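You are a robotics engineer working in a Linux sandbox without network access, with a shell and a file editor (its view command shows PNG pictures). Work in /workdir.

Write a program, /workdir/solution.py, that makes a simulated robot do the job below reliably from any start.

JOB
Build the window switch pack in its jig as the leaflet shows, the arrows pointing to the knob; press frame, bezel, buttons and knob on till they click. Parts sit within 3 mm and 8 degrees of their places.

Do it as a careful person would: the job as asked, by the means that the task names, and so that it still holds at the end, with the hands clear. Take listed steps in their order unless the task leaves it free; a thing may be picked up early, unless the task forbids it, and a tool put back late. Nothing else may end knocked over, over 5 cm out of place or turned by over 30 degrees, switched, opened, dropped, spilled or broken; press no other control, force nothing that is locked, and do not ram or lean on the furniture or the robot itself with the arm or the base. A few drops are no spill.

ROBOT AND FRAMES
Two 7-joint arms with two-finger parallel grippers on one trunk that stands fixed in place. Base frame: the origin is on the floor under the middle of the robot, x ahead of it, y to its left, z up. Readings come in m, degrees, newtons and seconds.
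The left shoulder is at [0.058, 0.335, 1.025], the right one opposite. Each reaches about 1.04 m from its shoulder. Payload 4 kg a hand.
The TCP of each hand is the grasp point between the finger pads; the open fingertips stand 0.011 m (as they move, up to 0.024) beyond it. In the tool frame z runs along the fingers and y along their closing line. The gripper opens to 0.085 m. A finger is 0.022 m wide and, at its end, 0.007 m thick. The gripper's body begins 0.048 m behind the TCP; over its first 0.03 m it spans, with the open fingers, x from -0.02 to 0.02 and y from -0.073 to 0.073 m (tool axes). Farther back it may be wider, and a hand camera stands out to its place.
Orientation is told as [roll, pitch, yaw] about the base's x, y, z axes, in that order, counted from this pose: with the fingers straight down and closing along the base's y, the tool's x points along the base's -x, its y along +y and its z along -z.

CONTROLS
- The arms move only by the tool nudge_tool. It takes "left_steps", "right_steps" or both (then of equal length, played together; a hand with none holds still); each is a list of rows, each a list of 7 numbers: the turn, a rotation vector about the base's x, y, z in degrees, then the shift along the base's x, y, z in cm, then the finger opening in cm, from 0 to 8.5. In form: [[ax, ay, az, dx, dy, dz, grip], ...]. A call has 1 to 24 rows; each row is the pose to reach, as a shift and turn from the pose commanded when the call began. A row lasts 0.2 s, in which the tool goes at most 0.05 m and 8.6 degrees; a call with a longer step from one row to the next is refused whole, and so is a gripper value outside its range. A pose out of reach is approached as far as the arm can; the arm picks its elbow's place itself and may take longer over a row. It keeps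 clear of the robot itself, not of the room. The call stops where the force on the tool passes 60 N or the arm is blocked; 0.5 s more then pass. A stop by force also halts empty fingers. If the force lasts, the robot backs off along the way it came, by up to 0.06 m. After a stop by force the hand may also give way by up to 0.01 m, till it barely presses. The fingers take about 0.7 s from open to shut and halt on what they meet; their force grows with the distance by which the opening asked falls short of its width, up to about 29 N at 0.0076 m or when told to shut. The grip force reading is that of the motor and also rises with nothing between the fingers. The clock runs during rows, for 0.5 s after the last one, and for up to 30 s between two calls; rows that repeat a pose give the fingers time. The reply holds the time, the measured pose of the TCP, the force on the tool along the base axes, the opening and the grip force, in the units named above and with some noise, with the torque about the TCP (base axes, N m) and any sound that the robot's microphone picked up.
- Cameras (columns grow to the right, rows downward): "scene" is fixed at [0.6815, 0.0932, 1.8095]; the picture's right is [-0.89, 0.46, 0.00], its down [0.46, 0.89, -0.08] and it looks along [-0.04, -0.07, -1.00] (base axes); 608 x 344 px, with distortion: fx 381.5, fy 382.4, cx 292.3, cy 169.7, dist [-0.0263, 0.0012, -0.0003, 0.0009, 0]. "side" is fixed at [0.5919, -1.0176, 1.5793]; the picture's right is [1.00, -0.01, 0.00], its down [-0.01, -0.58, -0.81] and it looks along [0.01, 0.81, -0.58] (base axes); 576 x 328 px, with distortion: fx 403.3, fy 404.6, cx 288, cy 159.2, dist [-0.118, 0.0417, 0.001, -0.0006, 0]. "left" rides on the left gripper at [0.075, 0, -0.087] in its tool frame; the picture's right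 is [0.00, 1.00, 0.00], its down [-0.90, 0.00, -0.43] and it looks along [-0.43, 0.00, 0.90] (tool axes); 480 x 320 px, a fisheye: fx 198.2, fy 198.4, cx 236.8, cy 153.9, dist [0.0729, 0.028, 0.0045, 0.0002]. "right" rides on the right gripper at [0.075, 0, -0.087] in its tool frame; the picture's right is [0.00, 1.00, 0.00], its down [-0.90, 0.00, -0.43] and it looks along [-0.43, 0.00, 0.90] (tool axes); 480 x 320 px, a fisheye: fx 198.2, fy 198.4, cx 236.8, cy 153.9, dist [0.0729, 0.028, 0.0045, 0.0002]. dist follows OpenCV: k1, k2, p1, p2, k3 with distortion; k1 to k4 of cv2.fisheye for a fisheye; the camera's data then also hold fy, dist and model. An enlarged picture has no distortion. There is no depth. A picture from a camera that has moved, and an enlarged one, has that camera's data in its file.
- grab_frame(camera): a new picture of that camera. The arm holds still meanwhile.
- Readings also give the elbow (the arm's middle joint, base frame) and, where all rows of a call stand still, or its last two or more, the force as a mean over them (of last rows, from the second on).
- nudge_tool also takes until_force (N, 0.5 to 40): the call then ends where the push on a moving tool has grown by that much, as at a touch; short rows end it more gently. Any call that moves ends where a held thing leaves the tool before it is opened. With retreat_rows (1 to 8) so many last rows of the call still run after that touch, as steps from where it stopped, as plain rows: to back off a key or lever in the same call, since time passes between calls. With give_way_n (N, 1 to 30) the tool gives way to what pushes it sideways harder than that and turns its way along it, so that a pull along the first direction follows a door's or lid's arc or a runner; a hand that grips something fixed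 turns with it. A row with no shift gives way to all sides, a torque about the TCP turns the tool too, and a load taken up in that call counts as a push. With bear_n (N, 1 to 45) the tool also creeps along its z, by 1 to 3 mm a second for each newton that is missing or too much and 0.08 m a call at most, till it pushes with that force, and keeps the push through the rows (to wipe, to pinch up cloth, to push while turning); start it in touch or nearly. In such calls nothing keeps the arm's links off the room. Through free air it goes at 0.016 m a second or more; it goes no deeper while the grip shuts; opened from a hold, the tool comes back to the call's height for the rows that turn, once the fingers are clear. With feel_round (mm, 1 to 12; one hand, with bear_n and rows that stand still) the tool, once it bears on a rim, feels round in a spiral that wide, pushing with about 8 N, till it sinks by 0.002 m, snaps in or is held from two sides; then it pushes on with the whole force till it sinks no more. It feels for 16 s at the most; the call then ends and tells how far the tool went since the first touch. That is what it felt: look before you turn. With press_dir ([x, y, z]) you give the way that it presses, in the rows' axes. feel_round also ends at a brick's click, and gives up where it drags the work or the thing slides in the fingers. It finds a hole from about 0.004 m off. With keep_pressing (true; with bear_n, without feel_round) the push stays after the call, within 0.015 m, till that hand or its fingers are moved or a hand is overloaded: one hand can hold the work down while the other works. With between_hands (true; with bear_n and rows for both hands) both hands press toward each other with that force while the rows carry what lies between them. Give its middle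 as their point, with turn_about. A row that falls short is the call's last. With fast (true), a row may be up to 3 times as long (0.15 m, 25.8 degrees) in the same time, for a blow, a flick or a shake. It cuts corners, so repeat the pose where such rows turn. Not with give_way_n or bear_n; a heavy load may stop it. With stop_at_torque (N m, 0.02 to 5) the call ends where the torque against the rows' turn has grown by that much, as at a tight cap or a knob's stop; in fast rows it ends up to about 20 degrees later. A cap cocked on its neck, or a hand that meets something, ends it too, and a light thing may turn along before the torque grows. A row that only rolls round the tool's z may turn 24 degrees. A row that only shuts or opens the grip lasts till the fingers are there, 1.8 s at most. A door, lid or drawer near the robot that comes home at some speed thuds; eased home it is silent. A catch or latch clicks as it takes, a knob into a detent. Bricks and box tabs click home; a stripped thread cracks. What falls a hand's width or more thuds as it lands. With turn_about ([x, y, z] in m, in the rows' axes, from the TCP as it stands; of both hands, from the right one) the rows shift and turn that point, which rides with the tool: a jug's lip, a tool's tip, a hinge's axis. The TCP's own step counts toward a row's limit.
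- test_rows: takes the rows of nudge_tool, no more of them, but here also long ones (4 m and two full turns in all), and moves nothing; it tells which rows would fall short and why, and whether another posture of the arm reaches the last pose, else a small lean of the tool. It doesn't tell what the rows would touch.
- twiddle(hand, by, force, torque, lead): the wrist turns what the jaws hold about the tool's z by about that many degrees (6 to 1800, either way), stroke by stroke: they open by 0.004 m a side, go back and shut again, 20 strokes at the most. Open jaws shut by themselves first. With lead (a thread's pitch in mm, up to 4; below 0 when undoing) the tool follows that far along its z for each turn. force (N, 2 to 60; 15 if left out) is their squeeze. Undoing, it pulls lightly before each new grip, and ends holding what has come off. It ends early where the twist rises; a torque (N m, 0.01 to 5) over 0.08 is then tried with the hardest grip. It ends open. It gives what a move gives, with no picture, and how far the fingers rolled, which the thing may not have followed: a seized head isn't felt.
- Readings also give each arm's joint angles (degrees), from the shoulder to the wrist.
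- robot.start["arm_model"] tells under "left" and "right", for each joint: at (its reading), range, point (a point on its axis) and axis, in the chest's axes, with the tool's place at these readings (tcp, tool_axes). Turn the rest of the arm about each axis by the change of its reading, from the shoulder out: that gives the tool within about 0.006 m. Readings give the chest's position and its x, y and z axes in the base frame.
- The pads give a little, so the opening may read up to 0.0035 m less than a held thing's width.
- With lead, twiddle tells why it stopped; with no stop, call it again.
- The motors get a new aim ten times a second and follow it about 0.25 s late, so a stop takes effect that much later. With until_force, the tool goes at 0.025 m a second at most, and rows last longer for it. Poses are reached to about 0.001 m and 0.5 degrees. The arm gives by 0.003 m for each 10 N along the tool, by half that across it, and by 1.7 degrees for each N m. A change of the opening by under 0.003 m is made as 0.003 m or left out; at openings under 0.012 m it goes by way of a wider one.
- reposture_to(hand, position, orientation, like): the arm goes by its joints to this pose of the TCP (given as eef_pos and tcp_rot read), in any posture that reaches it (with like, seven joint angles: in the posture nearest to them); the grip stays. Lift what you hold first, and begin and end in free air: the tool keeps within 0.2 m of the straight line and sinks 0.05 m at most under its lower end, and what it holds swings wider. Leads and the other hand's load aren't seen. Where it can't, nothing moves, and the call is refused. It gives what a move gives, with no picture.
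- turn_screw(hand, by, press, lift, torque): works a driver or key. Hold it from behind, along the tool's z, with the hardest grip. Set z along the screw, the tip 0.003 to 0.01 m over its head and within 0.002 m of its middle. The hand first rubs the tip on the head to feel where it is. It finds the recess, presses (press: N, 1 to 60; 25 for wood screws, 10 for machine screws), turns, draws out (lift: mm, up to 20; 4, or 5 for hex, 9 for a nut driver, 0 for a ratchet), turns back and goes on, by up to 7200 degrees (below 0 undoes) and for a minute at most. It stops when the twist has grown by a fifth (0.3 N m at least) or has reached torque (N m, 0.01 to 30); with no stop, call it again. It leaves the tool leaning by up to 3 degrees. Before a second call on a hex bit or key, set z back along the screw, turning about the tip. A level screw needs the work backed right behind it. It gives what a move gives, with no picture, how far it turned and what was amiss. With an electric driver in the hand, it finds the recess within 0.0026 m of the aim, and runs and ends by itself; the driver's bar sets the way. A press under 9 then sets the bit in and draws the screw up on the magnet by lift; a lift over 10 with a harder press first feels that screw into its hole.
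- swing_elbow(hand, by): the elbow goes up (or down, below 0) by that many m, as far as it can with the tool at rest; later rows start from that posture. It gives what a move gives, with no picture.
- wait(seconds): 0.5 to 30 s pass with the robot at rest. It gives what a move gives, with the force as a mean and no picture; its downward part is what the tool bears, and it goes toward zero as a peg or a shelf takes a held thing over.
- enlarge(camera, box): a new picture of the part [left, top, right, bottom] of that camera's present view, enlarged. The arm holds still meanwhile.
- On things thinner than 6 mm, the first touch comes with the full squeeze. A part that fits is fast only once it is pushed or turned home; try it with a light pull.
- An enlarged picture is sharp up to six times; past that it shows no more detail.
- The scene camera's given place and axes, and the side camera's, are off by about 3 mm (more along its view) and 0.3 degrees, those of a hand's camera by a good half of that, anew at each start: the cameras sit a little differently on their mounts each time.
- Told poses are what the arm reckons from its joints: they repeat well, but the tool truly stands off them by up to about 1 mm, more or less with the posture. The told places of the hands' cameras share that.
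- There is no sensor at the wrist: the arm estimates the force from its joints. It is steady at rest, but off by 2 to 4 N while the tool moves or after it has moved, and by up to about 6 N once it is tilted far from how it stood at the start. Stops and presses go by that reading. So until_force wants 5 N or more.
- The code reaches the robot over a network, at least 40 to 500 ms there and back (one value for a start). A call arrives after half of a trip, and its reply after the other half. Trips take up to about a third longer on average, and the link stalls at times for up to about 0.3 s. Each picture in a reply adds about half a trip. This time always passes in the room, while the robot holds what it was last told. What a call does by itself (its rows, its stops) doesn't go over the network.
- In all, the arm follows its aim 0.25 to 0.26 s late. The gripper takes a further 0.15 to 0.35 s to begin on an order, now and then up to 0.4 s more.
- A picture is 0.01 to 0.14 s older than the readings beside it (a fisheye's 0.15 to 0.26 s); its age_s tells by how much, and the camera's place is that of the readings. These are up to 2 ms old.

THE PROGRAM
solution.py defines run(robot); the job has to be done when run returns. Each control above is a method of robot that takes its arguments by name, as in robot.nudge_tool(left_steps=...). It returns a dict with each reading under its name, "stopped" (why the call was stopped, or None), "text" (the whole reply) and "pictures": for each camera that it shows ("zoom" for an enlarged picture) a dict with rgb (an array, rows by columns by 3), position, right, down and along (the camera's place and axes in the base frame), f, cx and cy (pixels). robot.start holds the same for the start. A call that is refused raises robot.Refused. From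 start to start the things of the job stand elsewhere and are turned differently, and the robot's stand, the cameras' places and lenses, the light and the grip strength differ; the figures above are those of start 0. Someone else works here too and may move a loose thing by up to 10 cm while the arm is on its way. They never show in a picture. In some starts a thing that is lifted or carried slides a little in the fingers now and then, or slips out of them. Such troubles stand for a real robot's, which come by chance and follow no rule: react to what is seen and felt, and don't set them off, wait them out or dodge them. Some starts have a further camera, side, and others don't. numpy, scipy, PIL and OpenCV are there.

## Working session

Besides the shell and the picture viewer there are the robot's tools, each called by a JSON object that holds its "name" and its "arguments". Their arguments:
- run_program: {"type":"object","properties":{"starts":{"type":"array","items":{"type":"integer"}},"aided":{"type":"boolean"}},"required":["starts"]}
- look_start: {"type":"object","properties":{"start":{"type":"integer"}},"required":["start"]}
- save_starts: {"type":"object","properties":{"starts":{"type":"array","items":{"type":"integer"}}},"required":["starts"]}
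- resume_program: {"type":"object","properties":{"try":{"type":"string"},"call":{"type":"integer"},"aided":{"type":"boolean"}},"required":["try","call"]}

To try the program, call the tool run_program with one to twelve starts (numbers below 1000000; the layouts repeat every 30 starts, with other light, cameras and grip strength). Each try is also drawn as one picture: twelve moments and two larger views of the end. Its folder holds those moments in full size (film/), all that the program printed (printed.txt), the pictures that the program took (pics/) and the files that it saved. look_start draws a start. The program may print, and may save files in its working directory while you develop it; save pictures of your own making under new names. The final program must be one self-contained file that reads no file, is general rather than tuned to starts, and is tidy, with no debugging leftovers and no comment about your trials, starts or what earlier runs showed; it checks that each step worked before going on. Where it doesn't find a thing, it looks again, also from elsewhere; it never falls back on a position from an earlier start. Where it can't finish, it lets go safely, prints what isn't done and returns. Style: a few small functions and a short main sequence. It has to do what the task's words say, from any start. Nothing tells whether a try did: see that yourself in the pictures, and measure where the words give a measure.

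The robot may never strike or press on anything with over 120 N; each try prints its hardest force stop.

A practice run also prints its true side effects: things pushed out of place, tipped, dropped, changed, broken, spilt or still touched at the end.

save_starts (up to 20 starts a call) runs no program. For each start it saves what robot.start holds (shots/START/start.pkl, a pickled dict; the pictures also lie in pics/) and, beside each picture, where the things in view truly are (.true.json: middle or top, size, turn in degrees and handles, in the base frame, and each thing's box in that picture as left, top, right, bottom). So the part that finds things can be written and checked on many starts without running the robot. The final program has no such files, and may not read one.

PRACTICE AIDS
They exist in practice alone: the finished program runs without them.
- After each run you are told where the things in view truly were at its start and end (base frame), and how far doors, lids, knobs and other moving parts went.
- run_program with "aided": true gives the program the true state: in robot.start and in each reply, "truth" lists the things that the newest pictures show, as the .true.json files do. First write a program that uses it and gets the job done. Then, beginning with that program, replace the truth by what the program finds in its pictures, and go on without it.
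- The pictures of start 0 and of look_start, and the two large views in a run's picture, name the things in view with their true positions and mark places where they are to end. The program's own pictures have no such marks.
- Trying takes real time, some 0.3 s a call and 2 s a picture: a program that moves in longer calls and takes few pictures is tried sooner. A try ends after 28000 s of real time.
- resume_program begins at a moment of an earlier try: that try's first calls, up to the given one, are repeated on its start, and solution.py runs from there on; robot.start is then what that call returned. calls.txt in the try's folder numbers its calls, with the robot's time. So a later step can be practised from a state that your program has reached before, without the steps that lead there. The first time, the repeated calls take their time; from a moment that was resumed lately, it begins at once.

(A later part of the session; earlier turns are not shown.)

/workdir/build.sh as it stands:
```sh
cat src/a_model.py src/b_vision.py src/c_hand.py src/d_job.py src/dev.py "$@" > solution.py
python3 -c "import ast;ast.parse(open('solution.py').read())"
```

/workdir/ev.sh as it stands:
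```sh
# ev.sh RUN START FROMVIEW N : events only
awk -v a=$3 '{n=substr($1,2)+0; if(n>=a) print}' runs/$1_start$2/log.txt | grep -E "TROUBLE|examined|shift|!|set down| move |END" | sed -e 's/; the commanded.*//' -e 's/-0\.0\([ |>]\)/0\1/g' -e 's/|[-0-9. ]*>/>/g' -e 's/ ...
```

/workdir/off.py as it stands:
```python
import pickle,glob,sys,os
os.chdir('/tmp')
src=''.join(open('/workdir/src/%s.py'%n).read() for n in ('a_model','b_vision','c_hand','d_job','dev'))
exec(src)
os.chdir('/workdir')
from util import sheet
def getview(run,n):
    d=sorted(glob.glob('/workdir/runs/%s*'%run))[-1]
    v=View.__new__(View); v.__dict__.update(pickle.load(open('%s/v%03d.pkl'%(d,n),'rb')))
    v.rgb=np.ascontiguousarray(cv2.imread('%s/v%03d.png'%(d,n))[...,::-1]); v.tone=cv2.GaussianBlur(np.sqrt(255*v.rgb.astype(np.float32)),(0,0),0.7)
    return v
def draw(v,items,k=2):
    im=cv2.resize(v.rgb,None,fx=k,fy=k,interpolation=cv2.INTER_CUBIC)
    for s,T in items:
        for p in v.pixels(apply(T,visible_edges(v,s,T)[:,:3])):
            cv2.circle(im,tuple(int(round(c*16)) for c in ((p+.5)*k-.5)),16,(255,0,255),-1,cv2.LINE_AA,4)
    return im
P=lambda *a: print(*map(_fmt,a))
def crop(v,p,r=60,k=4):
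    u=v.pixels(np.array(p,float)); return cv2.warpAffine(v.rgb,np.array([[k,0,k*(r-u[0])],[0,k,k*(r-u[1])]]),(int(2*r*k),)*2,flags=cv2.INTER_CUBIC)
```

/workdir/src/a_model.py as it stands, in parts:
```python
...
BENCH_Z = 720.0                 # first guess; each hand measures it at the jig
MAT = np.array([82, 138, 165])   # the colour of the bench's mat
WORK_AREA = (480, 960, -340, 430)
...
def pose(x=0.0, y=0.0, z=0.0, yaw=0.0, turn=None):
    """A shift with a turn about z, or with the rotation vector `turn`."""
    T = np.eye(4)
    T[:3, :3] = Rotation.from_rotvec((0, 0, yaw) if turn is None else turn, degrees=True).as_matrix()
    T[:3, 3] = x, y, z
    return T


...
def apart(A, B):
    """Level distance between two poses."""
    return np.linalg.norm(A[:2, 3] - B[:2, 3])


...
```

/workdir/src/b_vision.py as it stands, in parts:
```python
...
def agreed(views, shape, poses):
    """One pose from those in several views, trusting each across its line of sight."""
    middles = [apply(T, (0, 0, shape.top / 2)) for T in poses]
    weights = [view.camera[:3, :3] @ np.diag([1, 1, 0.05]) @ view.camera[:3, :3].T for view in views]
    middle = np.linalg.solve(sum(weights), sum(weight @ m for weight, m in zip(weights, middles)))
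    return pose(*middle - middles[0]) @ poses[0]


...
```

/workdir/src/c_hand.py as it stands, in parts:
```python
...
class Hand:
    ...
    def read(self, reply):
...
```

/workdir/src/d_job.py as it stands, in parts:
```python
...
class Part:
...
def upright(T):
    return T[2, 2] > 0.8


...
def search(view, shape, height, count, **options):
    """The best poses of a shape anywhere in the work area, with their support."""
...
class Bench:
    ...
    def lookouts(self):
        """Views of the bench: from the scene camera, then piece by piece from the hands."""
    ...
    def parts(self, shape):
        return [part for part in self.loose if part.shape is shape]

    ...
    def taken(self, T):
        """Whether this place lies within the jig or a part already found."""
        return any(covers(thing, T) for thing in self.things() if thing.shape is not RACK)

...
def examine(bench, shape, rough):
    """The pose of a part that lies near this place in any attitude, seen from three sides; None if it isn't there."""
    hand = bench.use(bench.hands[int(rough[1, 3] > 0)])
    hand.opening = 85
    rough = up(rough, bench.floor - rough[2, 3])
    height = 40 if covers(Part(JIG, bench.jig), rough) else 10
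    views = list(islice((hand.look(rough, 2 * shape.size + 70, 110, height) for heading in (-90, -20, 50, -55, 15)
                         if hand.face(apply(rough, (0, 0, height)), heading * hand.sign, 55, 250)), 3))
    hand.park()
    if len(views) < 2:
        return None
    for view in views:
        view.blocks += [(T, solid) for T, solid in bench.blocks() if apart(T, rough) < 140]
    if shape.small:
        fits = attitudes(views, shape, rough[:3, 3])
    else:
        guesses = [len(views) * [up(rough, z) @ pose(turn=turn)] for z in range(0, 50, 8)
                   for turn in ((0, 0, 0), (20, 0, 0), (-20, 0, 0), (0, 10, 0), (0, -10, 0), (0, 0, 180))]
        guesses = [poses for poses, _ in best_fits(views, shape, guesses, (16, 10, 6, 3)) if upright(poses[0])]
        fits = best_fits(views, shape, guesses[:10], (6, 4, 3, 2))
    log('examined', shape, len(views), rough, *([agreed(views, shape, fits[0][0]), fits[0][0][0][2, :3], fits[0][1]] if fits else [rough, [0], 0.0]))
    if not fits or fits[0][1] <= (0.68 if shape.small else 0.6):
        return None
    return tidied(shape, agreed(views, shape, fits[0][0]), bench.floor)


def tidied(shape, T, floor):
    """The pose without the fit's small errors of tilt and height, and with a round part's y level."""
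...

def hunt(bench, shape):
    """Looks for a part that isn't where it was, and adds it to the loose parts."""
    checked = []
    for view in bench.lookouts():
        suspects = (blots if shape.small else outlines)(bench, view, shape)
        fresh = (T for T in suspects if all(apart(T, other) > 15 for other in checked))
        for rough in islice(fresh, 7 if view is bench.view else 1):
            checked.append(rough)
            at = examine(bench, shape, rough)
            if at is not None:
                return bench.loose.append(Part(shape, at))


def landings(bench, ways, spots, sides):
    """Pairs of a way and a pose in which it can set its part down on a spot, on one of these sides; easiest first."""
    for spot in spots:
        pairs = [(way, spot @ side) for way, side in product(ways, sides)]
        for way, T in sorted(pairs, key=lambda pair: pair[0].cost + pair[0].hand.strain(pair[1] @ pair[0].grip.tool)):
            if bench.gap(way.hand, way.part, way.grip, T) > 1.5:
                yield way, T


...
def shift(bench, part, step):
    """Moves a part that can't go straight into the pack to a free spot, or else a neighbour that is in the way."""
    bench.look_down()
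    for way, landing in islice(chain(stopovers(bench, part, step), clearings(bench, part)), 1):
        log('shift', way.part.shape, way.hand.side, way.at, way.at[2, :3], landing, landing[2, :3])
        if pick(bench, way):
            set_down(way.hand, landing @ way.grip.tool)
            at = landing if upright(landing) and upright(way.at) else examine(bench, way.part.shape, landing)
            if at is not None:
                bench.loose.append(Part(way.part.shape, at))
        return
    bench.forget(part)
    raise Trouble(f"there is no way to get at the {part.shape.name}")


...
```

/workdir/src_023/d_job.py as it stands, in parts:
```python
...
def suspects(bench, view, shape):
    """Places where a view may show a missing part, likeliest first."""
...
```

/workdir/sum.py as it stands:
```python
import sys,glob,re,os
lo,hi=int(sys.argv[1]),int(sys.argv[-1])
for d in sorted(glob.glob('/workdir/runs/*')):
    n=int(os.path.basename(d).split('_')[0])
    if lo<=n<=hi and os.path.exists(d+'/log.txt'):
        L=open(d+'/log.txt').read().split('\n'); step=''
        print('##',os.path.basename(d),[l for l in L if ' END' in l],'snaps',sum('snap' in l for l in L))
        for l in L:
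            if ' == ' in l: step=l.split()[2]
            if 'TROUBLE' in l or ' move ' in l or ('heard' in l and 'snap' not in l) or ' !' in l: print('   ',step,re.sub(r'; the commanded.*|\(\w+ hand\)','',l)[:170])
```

```bash
cd /workdir && grep -h survey runs/02[1-6]*/log.txt | sort | uniq -c | sort -rn | head; grep -h "examined \(shell\|circuit\|keypad\|guide\|bezel\)" runs/02[2-6]*/log.txt | awk '{print $3, $NF}' | sort | tr '\n' ';'
python3 - <<'E'
def sub(f,a,b):
    s=open(f).read(); assert s.count(a)==1,(f,a,s.count(a)); open(f,'w').write(s.replace(a,b))
J='src/d_job.py'
sub('src/a_model.py',"[82, 138, 165]","[88, 148, 177]")
s=open(J).read()
a=s.index('def hunt('); b=s.index('def landings(')
s=s[:a]+'''def suspects(bench, shape):
    """The places that are worth a closer look for a missing part, as one view after another shows them."""
    checked = []
    for view in bench.lookouts():
        standing = [T for T, _ in search(view, shape, bench.floor + shape.rest, 6, least=0.7) if not bench.taken(T)]
        places = standing[:1] + (blots if shape.small else outlines)(bench, view, shape)
        fresh = (T for T in places if all(apart(T, other) > 15 for other in checked))
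        for rough in islice(fresh, 6 if view is bench.view else 2):
            checked.append(rough)
            yield rough


def hunt(bench, shape):
    """Looks for a part that isn't where it was, and adds it to the loose parts."""
    best, at = 0, None
    for rough in suspects(bench, shape):
        best, at = max((best, at), examine(bench, shape, rough), key=lambda result: result[0])
        if best > 0.8:
            break
    if best > 0.65:
        bench.loose.append(Part(shape, at))


'''+s[b:]
open(J,'w').write(s)
sub(J,'''    """The pose of a part that lies near this place in any attitude, seen from three sides; None if it isn't there."""''','''    """Looks from three sides for a part that lies near this place in any attitude; gives the support and the pose."""''')
sub(J,"""    if len(views) < 2:
        return None
""","""    if len(views) < 2:
        return 0, None
""")
sub(J,"""    if not fits or fits[0][1] <= (0.68 if shape.small else 0.6):
        return None
    return tidied(shape, agreed(views, shape, fits[0][0]), bench.floor)
""","""    return (fits[0][1], tidied(shape, agreed(views, shape, fits[0][0]), bench.floor)) if fits else (0, None)
""")
sub(J,"""            at = landing if upright(landing) and upright(way.at) else examine(bench, way.part.shape, landing)
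            if at is not None:
""","""            tipped = not (upright(landing) and upright(way.at))
            share, at = examine(bench, way.part.shape, landing) if tipped else (1, landing)
            if share > 0.65:
""")
E
sh build.sh
```

```text
     32 #12 survey []
      2 #12 survey [[knob 1] [window button 4]]
bezel 0.96;bezel 0.97;bezel 0.98;bezel 0.99;circuit 0.94;guide 0.97;guide 0.97;guide 0.99;keypad 0.29;keypad 0.31;keypad 0.32;keypad 0.35;keypad 0.35;keypad 0.37;keypad 0.38;keypad 0.43;keypad 0.45;keypad 0.66;keypad 0.69;keypad 0.93;keypad 0.94;keypad 0.95;keypad 0.97;keypad 0.98;keypad 0.98;shell 0.24;shell 0.31;shell 0.31;shell 0.32;shell 0.32;shell 0.33;shell 0.33;shell 0.34;shell 0.35;shell 0.35;shell 0.35;shell 0.36;shell 0.36;shell 0.37;shell 0.37;shell 0.37;shell 0.38;shell 0.38;shell 0.39;shell 0.39;shell 0.39;shell 0.40;shell 0.40;shell 0.41;shell 0.42;shell 0.42;shell 0.43;shell 0.43;shell 0.44;shell 0.44;shell 0.44;shell 0.44;shell 0.45;shell 0.45;shell 0.45;shell 0.45;shell 0.45;shell 0.45;shell 0.46;shell 0.46;shell 0.46;shell 0.46;shell 0.46;shell 0.47;shell 0.47;shell 0.47;shell 0.47;shell 0.47;shell 0.47;shell 0.47;shell 0.49;shell 0.51;shell 0.51;shell 0.51;shell 0.57;shell 0.65;shell 0.74;shell 0.75;shell 0.77;shell 0.88;shell 0.88;shell 0.89;shell 0.89;shell 0.90;shell 0.91;shell 0.91;shell 0.93;
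```

{"name": "run_program", "arguments": {"starts": [26,23]}}

```text
start 26: the program ran to its end; ended at 971 s after 696 calls; force stops 0; side effects: none; picture: runs/028_start26/film.png
truly, at the start (base frame, m): black base shell middle [0.833, 0.168, 0.734], turned -90.0 degrees; green circuit board middle [0.745, 0.234, 0.74], turned -105.0 degrees; grey keypad middle [0.668, 0.256, 0.737], turned -105.0 degrees; yellow pusher middle [0.589, 0.318, 0.736], turned -100.0 degrees; yellow pusher middle [0.584, 0.288, 0.736], turned -100.0 degrees; yellow pusher middle [0.568, 0.2, 0.736], turned -100.0 degrees; yellow pusher middle [0.562, 0.17, 0.736], turned -100.0 degrees; white guide frame middle [0.698, -0.214, 0.741], turned -95.0 degrees; silver bezel middle [0.83, -0.144, 0.726], turned -85.0 degrees; red lock button middle [0.549, -0.058, 0.73], turned -87.0 degrees; green unlock button middle [0.559, -0.12, 0.73], turned -69.0 degrees; black window button middle [0.631, 0.1, 0.73], turned -124.0 degrees; black window button middle [0.572, 0.026, 0.73], turned -53.0 degrees; black window button middle [0.589, -0.017, 0.73], turned -118.0 degrees; black window button middle [0.642, 0.014, 0.73], turned -85.0 degrees; round mirror knob middle [0.593, -0.26, 0.728], turned -110.0 degrees
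truly, at the end (base frame, m): black base shell middle [0.715, 0.038, 0.744], turned -90.0 degrees; green circuit board middle [0.715, 0.044, 0.752], turned -90.0 degrees; grey keypad middle [0.715, 0.065, 0.751], turned -90.0 degrees; yellow pusher middle [0.727, 0.027, 0.767], turned -103.0 degrees; yellow pusher middle [0.704, 0.026, 0.767], turned -103.0 degrees; white guide frame middle [0.715, 0.045, 0.761], turned -90.0 degrees; silver bezel middle [0.715, 0.045, 0.766], turned -90.0 degrees; red lock button middle [0.704, 0.103, 0.774], turned -90.0 degrees; green unlock button middle [0.727, 0.103, 0.774], turned -90.0 degrees; black window button middle [0.704, 0.065, 0.774], turned -90.0 degrees; black window button middle [0.704, 0.027, 0.774], turned -90.0 degrees; black window button middle [0.727, 0.027, 0.774], turned -90.0 degrees; black window button middle [0.727, 0.065, 0.774], turned -90.0 degrees; round mirror knob middle [0.715, -0.011, 0.78], turned -110.0 degrees; red plug middle [0.555, -0.372, 0.726], turned 0.0 degrees; red test lead middle [0.578, -0.489, 0.722]

start 23: the program ran to its end; ended at 991 s after 661 calls; force stops 0; side effects: none; picture: runs/028_start23/film.png
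truly, at the start (base frame, m): black base shell middle [0.832, 0.24, 0.734], turned -93.0 degrees; green circuit board middle [0.752, 0.25, 0.74], turned -85.0 degrees; grey keypad middle [0.672, 0.244, 0.737], turned -85.0 degrees; yellow pusher middle [0.572, 0.328, 0.736], turned -96.0 degrees; yellow pusher middle [0.569, 0.298, 0.736], turned -96.0 degrees; yellow pusher middle [0.565, 0.269, 0.736], turned -96.0 degrees; yellow pusher middle [0.562, 0.239, 0.736], turned -96.0 degrees; yellow pusher middle [0.559, 0.209, 0.736], turned -96.0 degrees; yellow pusher middle [0.555, 0.179, 0.736], turned -96.0 degrees; white guide frame middle [0.714, -0.219, 0.741], turned -93.0 degrees; silver bezel middle [0.823, -0.126, 0.726], turned -92.0 degrees; red lock button middle [0.734, -0.085, 0.73], turned -59.0 degrees; green unlock button middle [0.65, -0.13, 0.73], turned -74.0 degrees; black window button middle [0.657, -0.002, 0.73], turned -97.0 degrees; black window button middle [0.625, 0.132, 0.73], turned -108.0 degrees; black window button middle [0.689, -0.085, 0.73], turned -73.0 degrees
truly, at the end (base frame, m): black base shell middle [0.715, 0.038, 0.744], turned -90.0 degrees; green circuit board middle [0.715, 0.043, 0.752], turned -90.0 degrees; grey keypad middle [0.715, 0.064, 0.751], turned -90.0 degrees; yellow pusher middle [0.727, 0.103, 0.767], turned -102.0 degrees; yellow pusher middle [0.704, 0.103, 0.767], turned -105.0 degrees; yellow pusher middle [0.727, 0.065, 0.767], turned -103.0 degrees; yellow pusher middle [0.704, 0.064, 0.767], turned -101.0 degrees; yellow pusher middle [0.727, 0.027, 0.767], turned -104.0 degrees; yellow pusher middle [0.704, 0.027, 0.767], turned -101.0 degrees; white guide frame middle [0.715, 0.045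, 0.761], turned -90.0 degrees; silver bezel middle [0.715, 0.045, 0.766], turned -90.0 degrees; red lock button middle [0.704, 0.103, 0.774], turned -90.0 degrees; green unlock button middle [0.727, 0.103, 0.774], turned -90.0 degrees; black window button middle [0.704, 0.065, 0.774], turned -90.0 degrees; black window button middle [0.727, 0.065, 0.774], turned -90.0 degrees; black window button middle [0.704, 0.027, 0.774], turned -90.0 degrees
```

```bash
cd /workdir; python3 sum.py 27 | cut -c1-140 | head -40
```

```text
(no output)
```

```bash
cd /workdir && cp solution.py sol_028.py && rm -rf src_028 && cp -r src src_028; python3 sum.py 28 | cut -c1-140 | head -20
```

```text
## 028_start23 ['#107 END 18'] snaps 9
## 028_start26 ['#112 END 18'] snaps 9
    15 #91 TROUBLE the window button is no longer where it was
```

{"name": "run_program", "arguments": {"starts": [24,25,27,29,401,402,403,404,405,406,407,408]}}

```text
start 24: the program ran to its end; ended at 913 s after 651 calls; force stops 0; side effects: none; picture: runs/029_start24/film.png
truly, at the start (base frame, m): black base shell middle [0.838, 0.194, 0.734], turned -93.0 degrees; green circuit board middle [0.736, 0.234, 0.74], turned -98.0 degrees; grey keypad middle [0.657, 0.247, 0.737], turned -98.0 degrees; yellow pusher middle [0.587, 0.348, 0.736], turned -90.0 degrees; yellow pusher middle [0.587, 0.318, 0.736], turned -90.0 degrees; yellow pusher middle [0.587, 0.288, 0.736], turned -90.0 degrees; yellow pusher middle [0.587, 0.258, 0.736], turned -90.0 degrees; yellow pusher middle [0.587, 0.228, 0.736], turned -90.0 degrees; yellow pusher middle [0.587, 0.198, 0.736], turned -90.0 degrees; white guide frame middle [0.69, -0.182, 0.741], turned -82.0 degrees; silver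 bezel middle [0.852, -0.185, 0.726], turned -90.0 degrees; red lock button middle [0.581, -0.137, 0.73], turned -51.0 degrees; green unlock button middle [0.594, -0.236, 0.73], turned -107.0 degrees; black window button middle [0.636, 0.104, 0.73], turned -103.0 degrees; black window button middle [0.584, 0.046, 0.73], turned -69.0 degrees; black window button middle [0.628, -0.002, 0.73], turned -75.0 degrees
truly, at the end (base frame, m): black base shell middle [0.715, 0.038, 0.744], turned -90.0 degrees; green circuit board middle [0.714, 0.043, 0.752], turned -90.0 degrees; grey keypad middle [0.715, 0.065, 0.751], turned -90.0 degrees; white guide frame middle [0.715, 0.045, 0.761], turned -90.0 degrees; silver bezel middle [0.715, 0.045, 0.766], turned -90.0 degrees; red lock button middle [0.703, 0.103, 0.774], turned -90.0 degrees; green unlock button middle [0.726, 0.103, 0.774], turned -89.0 degrees; black window button middle [0.726, 0.065, 0.774], turned -90.0 degrees; black window button middle [0.703, 0.065, 0.774], turned -90.0 degrees; black window button middle [0.726, 0.027, 0.774], turned -90.0 degrees; black window button middle [0.703, 0.027, 0.774], turned -90.0 degrees; round mirror knob middle [0.715, -0.011, 0.78], turned -93.0 degrees; red plug middle [0.555, -0.372, 0.726], turned 0.0 degrees; red test lead middle [0.578, -0.489, 0.722]; red plug middle [0.601, -0.372, 0.726], turned 0.0 degrees; pusher holder middle [0.587, 0.273, 0.726], turned -90.0 degrees

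start 25: the program ran to its end; ended at 894 s after 631 calls; force stops 0; side effects: none; picture: runs/029_start25/film.png
truly, at the start (base frame, m): black base shell middle [0.826, 0.286, 0.734], turned -107.0 degrees; green circuit board middle [0.737, 0.267, 0.74], turned -90.0 degrees; grey keypad middle [0.657, 0.268, 0.737], turned -90.0 degrees; yellow pusher middle [0.59, 0.34, 0.736], turned -103.0 degrees; yellow pusher middle [0.583, 0.31, 0.736], turned -103.0 degrees; yellow pusher middle [0.576, 0.281, 0.736], turned -103.0 degrees; yellow pusher middle [0.569, 0.252, 0.736], turned -103.0 degrees; yellow pusher middle [0.562, 0.223, 0.736], turned -103.0 degrees; yellow pusher middle [0.556, 0.194, 0.736], turned -103.0 degrees; white guide frame middle [0.693, -0.167, 0.741], turned -84.0 degrees; silver bezel middle [0.842, -0.194, 0.726], turned -83.0 degrees; red lock button middle [0.603, -0.144, 0.73], turned -94.0 degrees; green unlock button middle [0.553, -0.159, 0.73], turned -57.0 degrees; black window button middle [0.568, -0.017, 0.73], turned -100.0 degrees; black window button middle [0.563, 0.065, 0.73], turned -103.0 degrees; black window button middle [0.658, -0.041, 0.73], turned -102.0 degrees
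truly, at the end (base frame, m): black base shell middle [0.715, 0.038, 0.744], turned -90.0 degrees; green circuit board middle [0.715, 0.044, 0.752], turned -90.0 degrees; grey keypad middle [0.715, 0.065, 0.751], turned -90.0 degrees; yellow pusher middle [0.704, 0.102, 0.767], turned -105.0 degrees; yellow pusher middle [0.727, 0.065, 0.767], turned -105.0 degrees; yellow pusher middle [0.704, 0.065, 0.767], turned -106.0 degrees; yellow pusher middle [0.726, 0.026, 0.767], turned -105.0 degrees; yellow pusher middle [0.703, 0.027, 0.767], turned -105.0 degrees; white guide frame middle [0.715, 0.045, 0.761], turned -90.0 degrees; silver bezel middle [0.715, 0.045, 0.766], turned -90.0 degrees; red lock button middle [0.704, 0.103, 0.774], turned -90.0 degrees; green unlock button middle [0.727, 0.103, 0.774], turned -90.0 degrees; black window button middle [0.703, 0.065, 0.774], turned -90.0 degrees; black window button middle [0.726, 0.065, 0.774], turned -90.0 degrees; black window button middle [0.703, 0.027, 0.774], turned -90.0 degrees; black window button middle [0.726, 0.027, 0.774], turned -90.0 degrees

start 27: the program ran to its end; ended at 1385 s after 846 calls; force stops 0; side effects: none; picture: runs/029_start27/film.png
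truly, at the start (base frame, m): black base shell middle [0.807, 0.235, 0.734], turned -90.0 degrees; green circuit board middle [0.722, 0.256, 0.74], turned -89.0 degrees; grey keypad middle [0.642, 0.255, 0.737], turned -89.0 degrees; yellow pusher middle [0.539, 0.343, 0.736], turned -75.0 degrees; yellow pusher middle [0.547, 0.314, 0.736], turned -75.0 degrees; yellow pusher middle [0.555, 0.285, 0.736], turned -75.0 degrees; yellow pusher middle [0.562, 0.256, 0.736], turned -75.0 degrees; yellow pusher middle [0.57, 0.227, 0.736], turned -75.0 degrees; yellow pusher middle [0.578, 0.198, 0.736], turned -75.0 degrees; white guide frame middle [0.704, -0.218, 0.741], turned -87.0 degrees; silver bezel middle [0.869, -0.18, 0.726], turned -93.0 degrees; red lock button middle [0.539, -0.029, 0.73], turned -64.0 degrees; green unlock button middle [0.676, -0.093, 0.73], turned -64.0 degrees; black window button middle [0.557, 0.044, 0.73], turned -102.0 degrees; black window button middle [0.619, 0.107, 0.73], turned -113.0 degrees; black window button middle [0.615, 0.014, 0.73], turned -92.0 degrees
truly, at the end (base frame, m): black base shell middle [0.715, 0.038, 0.744], turned -90.0 degrees; green circuit board middle [0.715, 0.043, 0.752], turned -90.0 degrees; grey keypad middle [0.715, 0.064, 0.751], turned -90.0 degrees; white guide frame middle [0.715, 0.045, 0.761], turned -90.0 degrees; silver bezel middle [0.715, 0.045, 0.766], turned -90.0 degrees; red lock button middle [0.704, 0.103, 0.774], turned -90.0 degrees; green unlock button middle [0.727, 0.103, 0.774], turned -90.0 degrees; black window button middle [0.704, 0.027, 0.774], turned -90.0 degrees; black window button middle [0.727, 0.027, 0.774], turned -90.0 degrees; black window button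 middle [0.704, 0.065, 0.774], turned -90.0 degrees; black window button middle [0.727, 0.065, 0.774], turned -90.0 degrees; round mirror knob middle [0.715, -0.011, 0.78], turned -82.0 degrees; red plug middle [0.555, -0.372, 0.726], turned 0.0 degrees; red test lead middle [0.578, -0.489, 0.722]; red plug middle [0.601, -0.372, 0.726], turned 0.0 degrees; pusher holder middle [0.558, 0.271, 0.726], turned -75.0 degrees

start 29: the program ran to its end; ended at 971 s after 718 calls; force stops 0; side effects: none; picture: runs/029_start29/film.png
truly, at the start (base frame, m): black base shell middle [0.822, 0.287, 0.734], turned -84.0 degrees; green circuit board middle [0.739, 0.272, 0.74], turned -97.0 degrees; grey keypad middle [0.659, 0.282, 0.737], turned -97.0 degrees; yellow pusher middle [0.599, 0.309, 0.736], turned -95.0 degrees; yellow pusher middle [0.596, 0.279, 0.736], turned -95.0 degrees; yellow pusher middle [0.593, 0.249, 0.736], turned -95.0 degrees; yellow pusher middle [0.59, 0.219, 0.736], turned -95.0 degrees; yellow pusher middle [0.587, 0.19, 0.736], turned -95.0 degrees; yellow pusher middle [0.585, 0.16, 0.736], turned -95.0 degrees; white guide frame middle [0.693, -0.223, 0.741], turned -94.0 degrees; silver bezel middle [0.807, -0.154, 0.726], turned -77.0 degrees; red lock button middle [0.614, -0.149, 0.73], turned -100.0 degrees; green unlock button middle [0.614, -0.258, 0.73], turned -129.0 degrees; black window button middle [0.608, 0.081, 0.73], turned -113.0 degrees; black window button middle [0.559, 0.007, 0.73], turned -118.0 degrees; black window button middle [0.65, -0.009, 0.73], turned -93.0 degrees
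truly, at the end (base frame, m): black base shell middle [0.715, 0.038, 0.744], turned -90.0 degrees; green circuit board middle [0.716, 0.044, 0.752], turned -90.0 degrees; grey keypad middle [0.715, 0.065, 0.751], turned -90.0 degrees; yellow pusher middle [0.727, 0.103, 0.767], turned -99.0 degrees; yellow pusher middle [0.704, 0.103, 0.767], turned -99.0 degrees; yellow pusher middle [0.727, 0.065, 0.767], turned -119.0 degrees; yellow pusher middle [0.704, 0.065, 0.767], turned -100.0 degrees; yellow pusher middle [0.726, 0.027, 0.767], turned -97.0 degrees; yellow pusher middle [0.703, 0.027, 0.767], turned -116.0 degrees; white guide frame middle [0.715, 0.045, 0.761], turned -90.0 degrees; silver bezel middle [0.715, 0.045, 0.766], turned -90.0 degrees; red lock button middle [0.704, 0.103, 0.774], turned -90.0 degrees; green unlock button middle [0.727, 0.103, 0.774], turned -90.0 degrees; black window button middle [0.727, 0.027, 0.774], turned -91.0 degrees; black window button middle [0.704, 0.027, 0.774], turned -90.0 degrees; black window button middle [0.704, 0.065, 0.774], turned -90.0 degrees

start 401: the program ran to its end; ended at 1154 s after 685 calls; force stops 0; side effects: none; picture: runs/029_start401/film.png
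truly, at the start (base frame, m): black base shell middle [0.835, 0.199, 0.734], turned -74.0 degrees; green circuit board middle [0.741, 0.298, 0.74], turned -81.0 degrees; grey keypad middle [0.662, 0.286, 0.737], turned -81.0 degrees; yellow pusher middle [0.553, 0.34, 0.736], turned -95.0 degrees; yellow pusher middle [0.551, 0.31, 0.736], turned -95.0 degrees; yellow pusher middle [0.548, 0.28, 0.736], turned -95.0 degrees; yellow pusher middle [0.546, 0.25, 0.736], turned -95.0 degrees; yellow pusher middle [0.543, 0.22, 0.736], turned -95.0 degrees; yellow pusher middle [0.541, 0.19, 0.736], turned -95.0 degrees; white guide frame middle [0.674, -0.171, 0.741], turned -95.0 degrees; silver bezel middle [0.861, -0.192, 0.726], turned -72.0 degrees; red lock button middle [0.561, -0.077, 0.73], turned -100.0 degrees; green unlock button middle [0.566, -0.225, 0.73], turned -106.0 degrees; black window button middle [0.639, 0.078, 0.73], turned -96.0 degrees; black window button middle [0.555, 0.07, 0.73], turned -103.0 degrees; black window button middle [0.61, -0.004, 0.73], turned -110.0 degrees
truly, at the end (base frame, m): black base shell middle [0.715, 0.038, 0.744], turned -90.0 degrees; green circuit board middle [0.714, 0.044, 0.752], turned -90.0 degrees; grey keypad middle [0.715, 0.065, 0.751], turned -90.0 degrees; yellow pusher middle [0.726, 0.103, 0.767], turned -105.0 degrees; yellow pusher middle [0.703, 0.103, 0.767], turned -99.0 degrees; yellow pusher middle [0.726, 0.065, 0.767], turned -99.0 degrees; yellow pusher middle [0.703, 0.065, 0.767], turned -101.0 degrees; yellow pusher middle [0.726, 0.027, 0.767], turned -100.0 degrees; yellow pusher middle [0.703, 0.027, 0.767], turned -101.0 degrees; white guide frame middle [0.715, 0.045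, 0.761], turned -90.0 degrees; silver bezel middle [0.715, 0.045, 0.766], turned -90.0 degrees; red lock button middle [0.703, 0.103, 0.774], turned -90.0 degrees; green unlock button middle [0.726, 0.103, 0.774], turned -90.0 degrees; black window button middle [0.726, 0.065, 0.774], turned -90.0 degrees; black window button middle [0.703, 0.065, 0.774], turned -90.0 degrees; black window button middle [0.703, 0.027, 0.774], turned -90.0 degrees

start 402: the program ran to its end; ended at 974 s after 650 calls; force stops 0; side effects: none; picture: runs/029_start402/film.png
truly, at the start (base frame, m): black base shell middle [0.811, 0.184, 0.734], turned -94.0 degrees; green circuit board middle [0.734, 0.292, 0.74], turned -94.0 degrees; grey keypad middle [0.654, 0.298, 0.737], turned -94.0 degrees; yellow pusher middle [0.547, 0.225, 0.736], turned -87.0 degrees; yellow pusher middle [0.548, 0.195, 0.736], turned -87.0 degrees; yellow pusher middle [0.549, 0.165, 0.736], turned -87.0 degrees; yellow pusher middle [0.551, 0.135, 0.736], turned -87.0 degrees; yellow pusher middle [0.552, 0.105, 0.736], turned -87.0 degrees; yellow pusher middle [0.554, 0.075, 0.736], turned -87.0 degrees; white guide frame middle [0.704, -0.179, 0.741], turned -81.0 degrees; silver bezel middle [0.815, -0.14, 0.726], turned -92.0 degrees; red lock button middle [0.59, -0.158, 0.73], turned -116.0 degrees; green unlock button middle [0.559, -0.11, 0.73], turned -89.0 degrees; black window button middle [0.626, 0.084, 0.73], turned -119.0 degrees; black window button middle [0.637, 0.024, 0.73], turned -101.0 degrees; black window button middle [0.578, -0.032, 0.73], turned -108.0 degrees
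truly, at the end (base frame, m): black base shell middle [0.715, 0.038, 0.744], turned -90.0 degrees; green circuit board middle [0.715, 0.043, 0.752], turned -90.0 degrees; grey keypad middle [0.715, 0.065, 0.751], turned -90.0 degrees; yellow pusher middle [0.727, 0.103, 0.767], turned -86.0 degrees; yellow pusher middle [0.704, 0.103, 0.767], turned -85.0 degrees; yellow pusher middle [0.727, 0.065, 0.767], turned -85.0 degrees; yellow pusher middle [0.704, 0.065, 0.767], turned -86.0 degrees; white guide frame middle [0.715, 0.045, 0.761], turned -90.0 degrees; silver bezel middle [0.715, 0.045, 0.766], turned -90.0 degrees; red lock button middle [0.704, 0.103, 0.774], turned -90.0 degrees; green unlock button middle [0.727, 0.103, 0.774], turned -90.0 degrees; black window button middle [0.704, 0.027, 0.774], turned -90.0 degrees; black window button middle [0.704, 0.065, 0.774], turned -90.0 degrees; black window button middle [0.727, 0.027, 0.774], turned -90.0 degrees; black window button middle [0.727, 0.065, 0.774], turned -90.0 degrees; round mirror knob middle [0.715, -0.011, 0.78], turned -66.0 degrees

start 403: the program ran to its end; ended at 887 s after 662 calls; force stops 0; side effects: none; picture: runs/029_start403/film.png
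truly, at the start (base frame, m): black base shell middle [0.814, 0.235, 0.734], turned -99.0 degrees; green circuit board middle [0.724, 0.254, 0.74], turned -87.0 degrees; grey keypad middle [0.644, 0.25, 0.737], turned -87.0 degrees; yellow pusher middle [0.565, 0.262, 0.736], turned -91.0 degrees; yellow pusher middle [0.564, 0.232, 0.736], turned -91.0 degrees; yellow pusher middle [0.564, 0.202, 0.736], turned -91.0 degrees; yellow pusher middle [0.563, 0.172, 0.736], turned -91.0 degrees; yellow pusher middle [0.563, 0.142, 0.736], turned -91.0 degrees; yellow pusher middle [0.562, 0.112, 0.736], turned -91.0 degrees; white guide frame middle [0.687, -0.205, 0.741], turned -101.0 degrees; silver bezel middle [0.824, -0.083, 0.726], turned -86.0 degrees; red lock button middle [0.61, -0.13, 0.73], turned -56.0 degrees; green unlock button middle [0.54, -0.08, 0.73], turned -100.0 degrees; black window button middle [0.645, 0.021, 0.73], turned -77.0 degrees; black window button middle [0.568, -0.02, 0.73], turned -88.0 degrees; black window button middle [0.715, -0.086, 0.73], turned -107.0 degrees
truly, at the end (base frame, m): black base shell middle [0.715, 0.038, 0.744], turned -90.0 degrees; green circuit board middle [0.714, 0.043, 0.752], turned -90.0 degrees; grey keypad middle [0.715, 0.064, 0.751], turned -90.0 degrees; yellow pusher middle [0.726, 0.026, 0.767], turned -92.0 degrees; yellow pusher middle [0.703, 0.027, 0.767], turned -92.0 degrees; white guide frame middle [0.715, 0.045, 0.761], turned -90.0 degrees; silver bezel middle [0.715, 0.045, 0.766], turned -90.0 degrees; red lock button middle [0.703, 0.103, 0.774], turned -90.0 degrees; green unlock button middle [0.726, 0.103, 0.774], turned -88.0 degrees; black window button middle [0.726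, 0.027, 0.774], turned -90.0 degrees; black window button middle [0.703, 0.065, 0.774], turned -90.0 degrees; black window button middle [0.703, 0.027, 0.774], turned -90.0 degrees; black window button middle [0.726, 0.065, 0.774], turned -90.0 degrees; round mirror knob middle [0.715, -0.011, 0.78], turned -61.0 degrees; red plug middle [0.555, -0.372, 0.726], turned 0.0 degrees; red test lead middle [0.578, -0.489, 0.722]

start 404: the program ran to its end; ended at 1080 s after 694 calls; force stops 0; side effects: none; picture: runs/029_start404/film.png
truly, at the start (base frame, m): black base shell middle [0.826, 0.245, 0.734], turned -90.0 degrees; green circuit board middle [0.742, 0.258, 0.74], turned -105.0 degrees; grey keypad middle [0.665, 0.28, 0.737], turned -105.0 degrees; yellow pusher middle [0.549, 0.312, 0.736], turned -91.0 degrees; yellow pusher middle [0.548, 0.282, 0.736], turned -91.0 degrees; yellow pusher middle [0.548, 0.252, 0.736], turned -91.0 degrees; yellow pusher middle [0.547, 0.222, 0.736], turned -91.0 degrees; yellow pusher middle [0.546, 0.192, 0.736], turned -91.0 degrees; yellow pusher middle [0.546, 0.162, 0.736], turned -91.0 degrees; white guide frame middle [0.694, -0.2, 0.741], turned -101.0 degrees; silver bezel middle [0.814, -0.138, 0.726], turned -83.0 degrees; red lock button middle [0.542, -0.017, 0.73], turned -43.0 degrees; green unlock button middle [0.602, -0.224, 0.73], turned -119.0 degrees; black window button middle [0.608, 0.105, 0.73], turned -88.0 degrees; black window button middle [0.653, 0.132, 0.73], turned -52.0 degrees; black window button middle [0.655, -0.057, 0.73], turned -115.0 degrees
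truly, at the end (base frame, m): black base shell middle [0.715, 0.038, 0.744], turned -90.0 degrees; green circuit board middle [0.715, 0.044, 0.752], turned -90.0 degrees; grey keypad middle [0.715, 0.065, 0.751], turned -90.0 degrees; yellow pusher middle [0.727, 0.103, 0.767], turned -92.0 degrees; yellow pusher middle [0.704, 0.103, 0.767], turned -93.0 degrees; yellow pusher middle [0.727, 0.065, 0.767], turned -92.0 degrees; yellow pusher middle [0.704, 0.065, 0.767], turned -92.0 degrees; yellow pusher middle [0.727, 0.027, 0.767], turned -92.0 degrees; yellow pusher middle [0.703, 0.027, 0.767], turned -92.0 degrees; white guide frame middle [0.715, 0.045, 0.761], turned -90.0 degrees; silver bezel middle [0.715, 0.045, 0.766], turned -90.0 degrees; red lock button middle [0.704, 0.103, 0.774], turned -90.0 degrees; green unlock button middle [0.727, 0.103, 0.774], turned -90.0 degrees; black window button middle [0.727, 0.065, 0.774], turned -90.0 degrees; black window button middle [0.703, 0.027, 0.774], turned -90.0 degrees; black window button middle [0.726, 0.027, 0.774], turned -90.0 degrees

start 405: the program ran to its end; ended at 1046 s after 682 calls; force stops 0; side effects: none; picture: runs/029_start405/film.png
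truly, at the start (base frame, m): black base shell middle [0.861, 0.147, 0.734], turned -84.0 degrees; green circuit board middle [0.75, 0.275, 0.74], turned -91.0 degrees; grey keypad middle [0.67, 0.277, 0.737], turned -91.0 degrees; yellow pusher middle [0.545, 0.331, 0.736], turned -83.0 degrees; yellow pusher middle [0.548, 0.302, 0.736], turned -83.0 degrees; yellow pusher middle [0.551, 0.272, 0.736], turned -83.0 degrees; yellow pusher middle [0.555, 0.242, 0.736], turned -83.0 degrees; yellow pusher middle [0.558, 0.212, 0.736], turned -83.0 degrees; yellow pusher middle [0.562, 0.182, 0.736], turned -83.0 degrees; white guide frame middle [0.702, -0.176, 0.741], turned -102.0 degrees; silver bezel middle [0.797, -0.183, 0.726], turned -96.0 degrees; red lock button middle [0.547, -0.123, 0.73], turned -98.0 degrees; green unlock button middle [0.56, -0.233, 0.73], turned -110.0 degrees; black window button middle [0.619, 0.102, 0.73], turned -126.0 degrees; black window button middle [0.643, 0.035, 0.73], turned -63.0 degrees; black window button middle [0.62, -0.031, 0.73], turned -73.0 degrees
truly, at the end (base frame, m): black base shell middle [0.715, 0.038, 0.744], turned -90.0 degrees; green circuit board middle [0.715, 0.044, 0.752], turned -90.0 degrees; grey keypad middle [0.715, 0.065, 0.751], turned -90.0 degrees; white guide frame middle [0.715, 0.045, 0.761], turned -90.0 degrees; silver bezel middle [0.715, 0.045, 0.766], turned -90.0 degrees; red lock button middle [0.704, 0.103, 0.774], turned -90.0 degrees; green unlock button middle [0.727, 0.103, 0.774], turned -90.0 degrees; black window button middle [0.727, 0.027, 0.774], turned -90.0 degrees; black window button middle [0.704, 0.027, 0.774], turned -90.0 degrees; black window button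 middle [0.704, 0.065, 0.774], turned -90.0 degrees; black window button middle [0.727, 0.065, 0.774], turned -90.0 degrees; round mirror knob middle [0.715, -0.011, 0.78], turned -106.0 degrees; red plug middle [0.555, -0.372, 0.726], turned 0.0 degrees; red test lead middle [0.578, -0.489, 0.722]; red plug middle [0.601, -0.372, 0.726], turned 0.0 degrees; pusher holder middle [0.553, 0.257, 0.726], turned -84.0 degrees

start 406: the program ran to its end; ended at 892 s after 643 calls; force stops 0; side effects: none; picture: runs/029_start406/film.png
truly, at the start (base frame, m): black base shell middle [0.843, 0.221, 0.734], turned -96.0 degrees; green circuit board middle [0.73, 0.249, 0.74], turned -95.0 degrees; grey keypad middle [0.65, 0.257, 0.737], turned -95.0 degrees; yellow pusher middle [0.555, 0.298, 0.736], turned -86.0 degrees; yellow pusher middle [0.557, 0.268, 0.736], turned -86.0 degrees; yellow pusher middle [0.558, 0.238, 0.736], turned -86.0 degrees; yellow pusher middle [0.56, 0.208, 0.736], turned -86.0 degrees; yellow pusher middle [0.562, 0.178, 0.736], turned -86.0 degrees; yellow pusher middle [0.564, 0.148, 0.736], turned -86.0 degrees; white guide frame middle [0.696, -0.221, 0.741], turned -77.0 degrees; silver bezel middle [0.839, -0.198, 0.726], turned -104.0 degrees; red lock button middle [0.582, -0.137, 0.73], turned -95.0 degrees; green unlock button middle [0.703, -0.109, 0.73], turned -78.0 degrees; black window button middle [0.562, 0.011, 0.73], turned -71.0 degrees; black window button middle [0.561, 0.083, 0.73], turned -74.0 degrees; black window button middle [0.579, -0.042, 0.73], turned -94.0 degrees
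truly, at the end (base frame, m): black base shell middle [0.715, 0.038, 0.744], turned -90.0 degrees; green circuit board middle [0.715, 0.043, 0.752], turned -90.0 degrees; grey keypad middle [0.715, 0.065, 0.751], turned -90.0 degrees; yellow pusher middle [0.727, 0.102, 0.767], turned -84.0 degrees; yellow pusher middle [0.704, 0.103, 0.767], turned -84.0 degrees; yellow pusher middle [0.727, 0.065, 0.767], turned -83.0 degrees; yellow pusher middle [0.704, 0.065, 0.767], turned -85.0 degrees; yellow pusher middle [0.727, 0.027, 0.767], turned -83.0 degrees; yellow pusher middle [0.704, 0.026, 0.767], turned -84.0 degrees; white guide frame middle [0.715, 0.045, 0.761], turned -90.0 degrees; silver bezel middle [0.715, 0.045, 0.766], turned -90.0 degrees; red lock button middle [0.704, 0.103, 0.774], turned -90.0 degrees; green unlock button middle [0.727, 0.103, 0.774], turned -90.0 degrees; black window button middle [0.703, 0.027, 0.774], turned -90.0 degrees; black window button middle [0.704, 0.065, 0.774], turned -90.0 degrees; black window button middle [0.727, 0.065, 0.774], turned -90.0 degrees

start 407: the program ran to its end; ended at 1109 s after 716 calls; force stops 0; side effects: none; picture: runs/029_start407/film.png
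truly, at the start (base frame, m): black base shell middle [0.836, 0.135, 0.734], turned -70.0 degrees; green circuit board middle [0.727, 0.225, 0.74], turned -86.0 degrees; grey keypad middle [0.647, 0.22, 0.737], turned -86.0 degrees; yellow pusher middle [0.58, 0.318, 0.736], turned -91.0 degrees; yellow pusher middle [0.579, 0.288, 0.736], turned -91.0 degrees; yellow pusher middle [0.578, 0.258, 0.736], turned -91.0 degrees; yellow pusher middle [0.578, 0.228, 0.736], turned -91.0 degrees; yellow pusher middle [0.577, 0.198, 0.736], turned -91.0 degrees; yellow pusher middle [0.576, 0.168, 0.736], turned -91.0 degrees; white guide frame middle [0.706, -0.183, 0.741], turned -98.0 degrees; silver bezel middle [0.861, -0.137, 0.726], turned -88.0 degrees; red lock button middle [0.609, -0.124, 0.73], turned -94.0 degrees; green unlock button middle [0.599, -0.2, 0.73], turned -106.0 degrees; black window button middle [0.643, 0.121, 0.73], turned -106.0 degrees; black window button middle [0.572, 0.114, 0.73], turned -69.0 degrees; black window button middle [0.547, 0.032, 0.73], turned -94.0 degrees
truly, at the end (base frame, m): black base shell middle [0.715, 0.038, 0.744], turned -90.0 degrees; green circuit board middle [0.715, 0.044, 0.752], turned -90.0 degrees; grey keypad middle [0.715, 0.065, 0.751], turned -90.0 degrees; yellow pusher middle [0.727, 0.027, 0.767], turned -92.0 degrees; yellow pusher middle [0.704, 0.027, 0.767], turned -93.0 degrees; white guide frame middle [0.715, 0.045, 0.761], turned -90.0 degrees; silver bezel middle [0.715, 0.045, 0.766], turned -90.0 degrees; red lock button middle [0.704, 0.103, 0.774], turned -90.0 degrees; green unlock button middle [0.727, 0.103, 0.774], turned -90.0 degrees; black window button middle [0.727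, 0.065, 0.774], turned -90.0 degrees; black window button middle [0.727, 0.027, 0.774], turned -90.0 degrees; black window button middle [0.704, 0.065, 0.774], turned -90.0 degrees; black window button middle [0.704, 0.027, 0.774], turned -90.0 degrees; round mirror knob middle [0.715, -0.011, 0.78], turned -98.0 degrees; red plug middle [0.555, -0.372, 0.726], turned 0.0 degrees; red test lead middle [0.578, -0.489, 0.722]

start 408: the program ran to its end; ended at 826 s after 611 calls; force stops 0; side effects: none; picture: runs/029_start408/film.png
truly, at the start (base frame, m): black base shell middle [0.831, 0.26, 0.734], turned -88.0 degrees; green circuit board middle [0.742, 0.237, 0.74], turned -84.0 degrees; grey keypad middle [0.662, 0.23, 0.737], turned -84.0 degrees; yellow pusher middle [0.557, 0.323, 0.736], turned -94.0 degrees; yellow pusher middle [0.555, 0.293, 0.736], turned -94.0 degrees; yellow pusher middle [0.553, 0.264, 0.736], turned -94.0 degrees; yellow pusher middle [0.551, 0.234, 0.736], turned -94.0 degrees; yellow pusher middle [0.549, 0.204, 0.736], turned -94.0 degrees; yellow pusher middle [0.547, 0.174, 0.736], turned -94.0 degrees; white guide frame middle [0.678, -0.157, 0.741], turned -89.0 degrees; silver bezel middle [0.779, -0.131, 0.726], turned -96.0 degrees; red lock button middle [0.539, -0.04, 0.73], turned -90.0 degrees; green unlock button middle [0.542, -0.09, 0.73], turned -92.0 degrees; black window button middle [0.579, 0.081, 0.73], turned -127.0 degrees; black window button middle [0.598, 0.125, 0.73], turned -100.0 degrees; black window button middle [0.62, -0.041, 0.73], turned -96.0 degrees
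truly, at the end (base frame, m): black base shell middle [0.715, 0.038, 0.744], turned -90.0 degrees; green circuit board middle [0.715, 0.044, 0.752], turned -90.0 degrees; grey keypad middle [0.716, 0.065, 0.751], turned -90.0 degrees; yellow pusher middle [0.727, 0.103, 0.767], turned -97.0 degrees; yellow pusher middle [0.704, 0.103, 0.767], turned -98.0 degrees; yellow pusher middle [0.727, 0.065, 0.767], turned -106.0 degrees; yellow pusher middle [0.704, 0.065, 0.767], turned -96.0 degrees; yellow pusher middle [0.727, 0.027, 0.767], turned -96.0 degrees; yellow pusher middle [0.704, 0.027, 0.767], turned -96.0 degrees; white guide frame middle [0.715, 0.045, 0.761], turned -90.0 degrees; silver bezel middle [0.715, 0.045, 0.766], turned -90.0 degrees; red lock button middle [0.704, 0.103, 0.774], turned -90.0 degrees; green unlock button middle [0.727, 0.103, 0.774], turned -90.0 degrees; black window button middle [0.703, 0.027, 0.774], turned -90.0 degrees; black window button middle [0.727, 0.065, 0.774], turned -90.0 degrees; black window button middle [0.726, 0.027, 0.774], turned -90.0 degrees
```

```bash
cd /workdir; python3 sum.py 29 | cut -c1-130 | head -50; grep -h "examined" runs/029*/log.txt | sed -e 's/|[-0-9. ]*>/>/g' -e 's/\([0-9][0-9]\)\.[0-9]*/\1/g' | cut -c1-110
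```

```text
## 029_start24 ['#108 END 18'] snaps 9
## 029_start25 ['#105 END 18'] snaps 9
## 029_start27 ['#143 END 18'] snaps 9
    0 #18 TROUBLE the shell doesn't sit in its place
    1 #32    move left [721.63 258.78 779.83] [-0.33 -0.18 0.87] 33.90 {} stopped in row 4 : the held thing left the tool
    1 #32 TROUBLE a part slipped out of the left hand
    3 #50    move right [702.81 -220.48 845.00] [-0.01 0.48 0.10] 42.00 {} stopped in row 3 : the held thing left the tool
    3 #50 TROUBLE a part slipped out of the right hand
    13 #112 TROUBLE the window button is no longer where it was
## 029_start29 ['#121 END 18'] snaps 9
    9 #59    move left [581.03 159.97 791.93] [0.27 -0.27 -0.13] 0.00 {} stopped in row 4 : the held thing left the tool
    9 #59 TROUBLE a part slipped out of the left hand
    16 #105    move left [555.24 9.30 782.38] [0.46 0.00 -0.08] 12.80 {} stopped in row 4 : the held thing left the tool
    16 #105 TROUBLE a part slipped out of the left hand
## 029_start401 ['#115 END 18'] snaps 9
    11 #73 TROUBLE the green button is no longer where it was
## 029_start402 ['#105 END 18'] snaps 9
## 029_start403 ['#108 END 18'] snaps 9
## 029_start404 ['#114 END 18'] snaps 9
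    0 #14 TROUBLE the shell is no longer where it was
## 029_start405 ['#113 END 18'] snaps 9
    0 #14 heard left [heard: thud]
    0 #14 TROUBLE a part slid in the left hand
    0 #14    move left [856.50 154.30 777.20] [-0.90 0.70 65.10] 0.00 {} stopped in row 1 : the held thing left the tool
    0 #14 TROUBLE a part slipped out of the left hand
## 029_start406 ['#107 END 18'] snaps 9
## 029_start407 ['#116 END 18'] snaps 9
    15 #95 TROUBLE the window button is no longer where it was
## 029_start408 ['#103 END 18'] snaps 9
#24 examined shell 3 <715 45 720> <711 44 733> [0.00 -0.14 0.99] 0.93
#38 examined circuit board 3 <719 257 720> <719 256 734> [0.00 0.00 1.00] 0.98
#56 examined guide frame 3 <704 -216 720> <704 -215 720> [0.00 -0.00 1.00] 0.97
#118 examined window button 3 <536 -30 720> <536 -29 717> [-0.01 0.00 1.00] 0.95
#65 examined pusher 3 <585 158 719> <585 159 724> [-0.00 -0.00 1.00] 0.99
#111 examined window button 3 <560 4.6 719> <561 4.4 718> [-0.00 -0.00 1.00] 0.94
#79 examined green button 3 <637 -214 719> <638 -216 718> [0.00 -0.00 1.00] 0.98
#20 examined shell 3 <827 159 719> <827 159 720> [-0.00 -0.01 1.00] 0.92
#20 examined shell 3 <859 154 719> <859 154 719> [0.01 -0.00 1.00] 0.93
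#101 examined window button 3 <651 103 719> <652 102 719> [-0.01 0.00 1.00] 0.97
```

```bash
cd /workdir && cat t4.py
```

```text
exec(open('/workdir/off.py').read())
import time,types,json
N={'black base shell':(SHELL,7),'green circuit board':(BOARD,0),'grey keypad':(KEYPAD,0),'yellow pusher':(PUSHER,0),'white guide frame':(FRAME,0),'silver bezel':(BEZEL,0),'red lock button':(RED,0),'green unlock button':(GREEN,0),'black window button':(ARROW,0),'round mirror knob':(KNOB,0),'pusher holder':(RACK,0)}
for s in range(30):
    robot=types.SimpleNamespace(start=pickle.load(open('shots/%d/start.pkl'%s,'rb')))
    b=Bench(robot); b.jig=pose(715,40,720,-90)
    for f in glob.glob('shots/%d/pics/*.true.json'%s):
        for t in json.load(open(f))['things']:
            if t['name'] in N:
                sh,dx=N[t['name']]; T=pose(1e3*t['centre'][0],1e3*t['centre'][1],720+sh.rest,t['yaw'])@pose(-dx)
                if all(apart(T,p.at)>3 or p.shape is not sh for p in b.loose): b.loose.append(Part(sh,T))
    def free(part):
        half=np.array([22,22]) if part.shape.small else part.shape.solids[0][1,:2]
        grid=np.stack(np.meshgrid(*[np.arange(-h-8,h+9,4) for h in half],[0]),-1).reshape(-1,3)
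        for T in sorted([pose(x,y,720,-90+t) for x,y,t in product(range(560,740,10),range(-240,100,10),(0,-20,20))],key=lambda T:apart(T,part.at)):
            g=apply(T,grid)
            if not any(np.all(abs(apply(inv(th.at),g)[:,:2])<th.shape.solids[0][1,:2],1).any() for th in b.things()): yield T
    b.free_spots=free
    out=[]
    for step in STEPS:
        parts=b.parts(step.shape)
        if parts:
            ways=[w for p in parts for w in b.direct(p,p.at,step)]
            if ways:
                w=min(ways,key=lambda w:w.cost); b.loose.remove(w.part); t=w.at@w.grip.tool
                if abs(lean_of(t)-25)>1 or len(ways)<3: out.append('%s:%s%d(%d)'%(step.shape.name[:6],w.hand.side[0],round(lean_of(t)),len(ways)))
            else:
                r=next(stopovers(b,parts[0],step),None); out.append('%s:%s'%(step.shape.name[:6],'shift' if r else 'NONE!!')); b.loose.remove(parts[0])
        b.done.append(step)
    print(s,*out)
```

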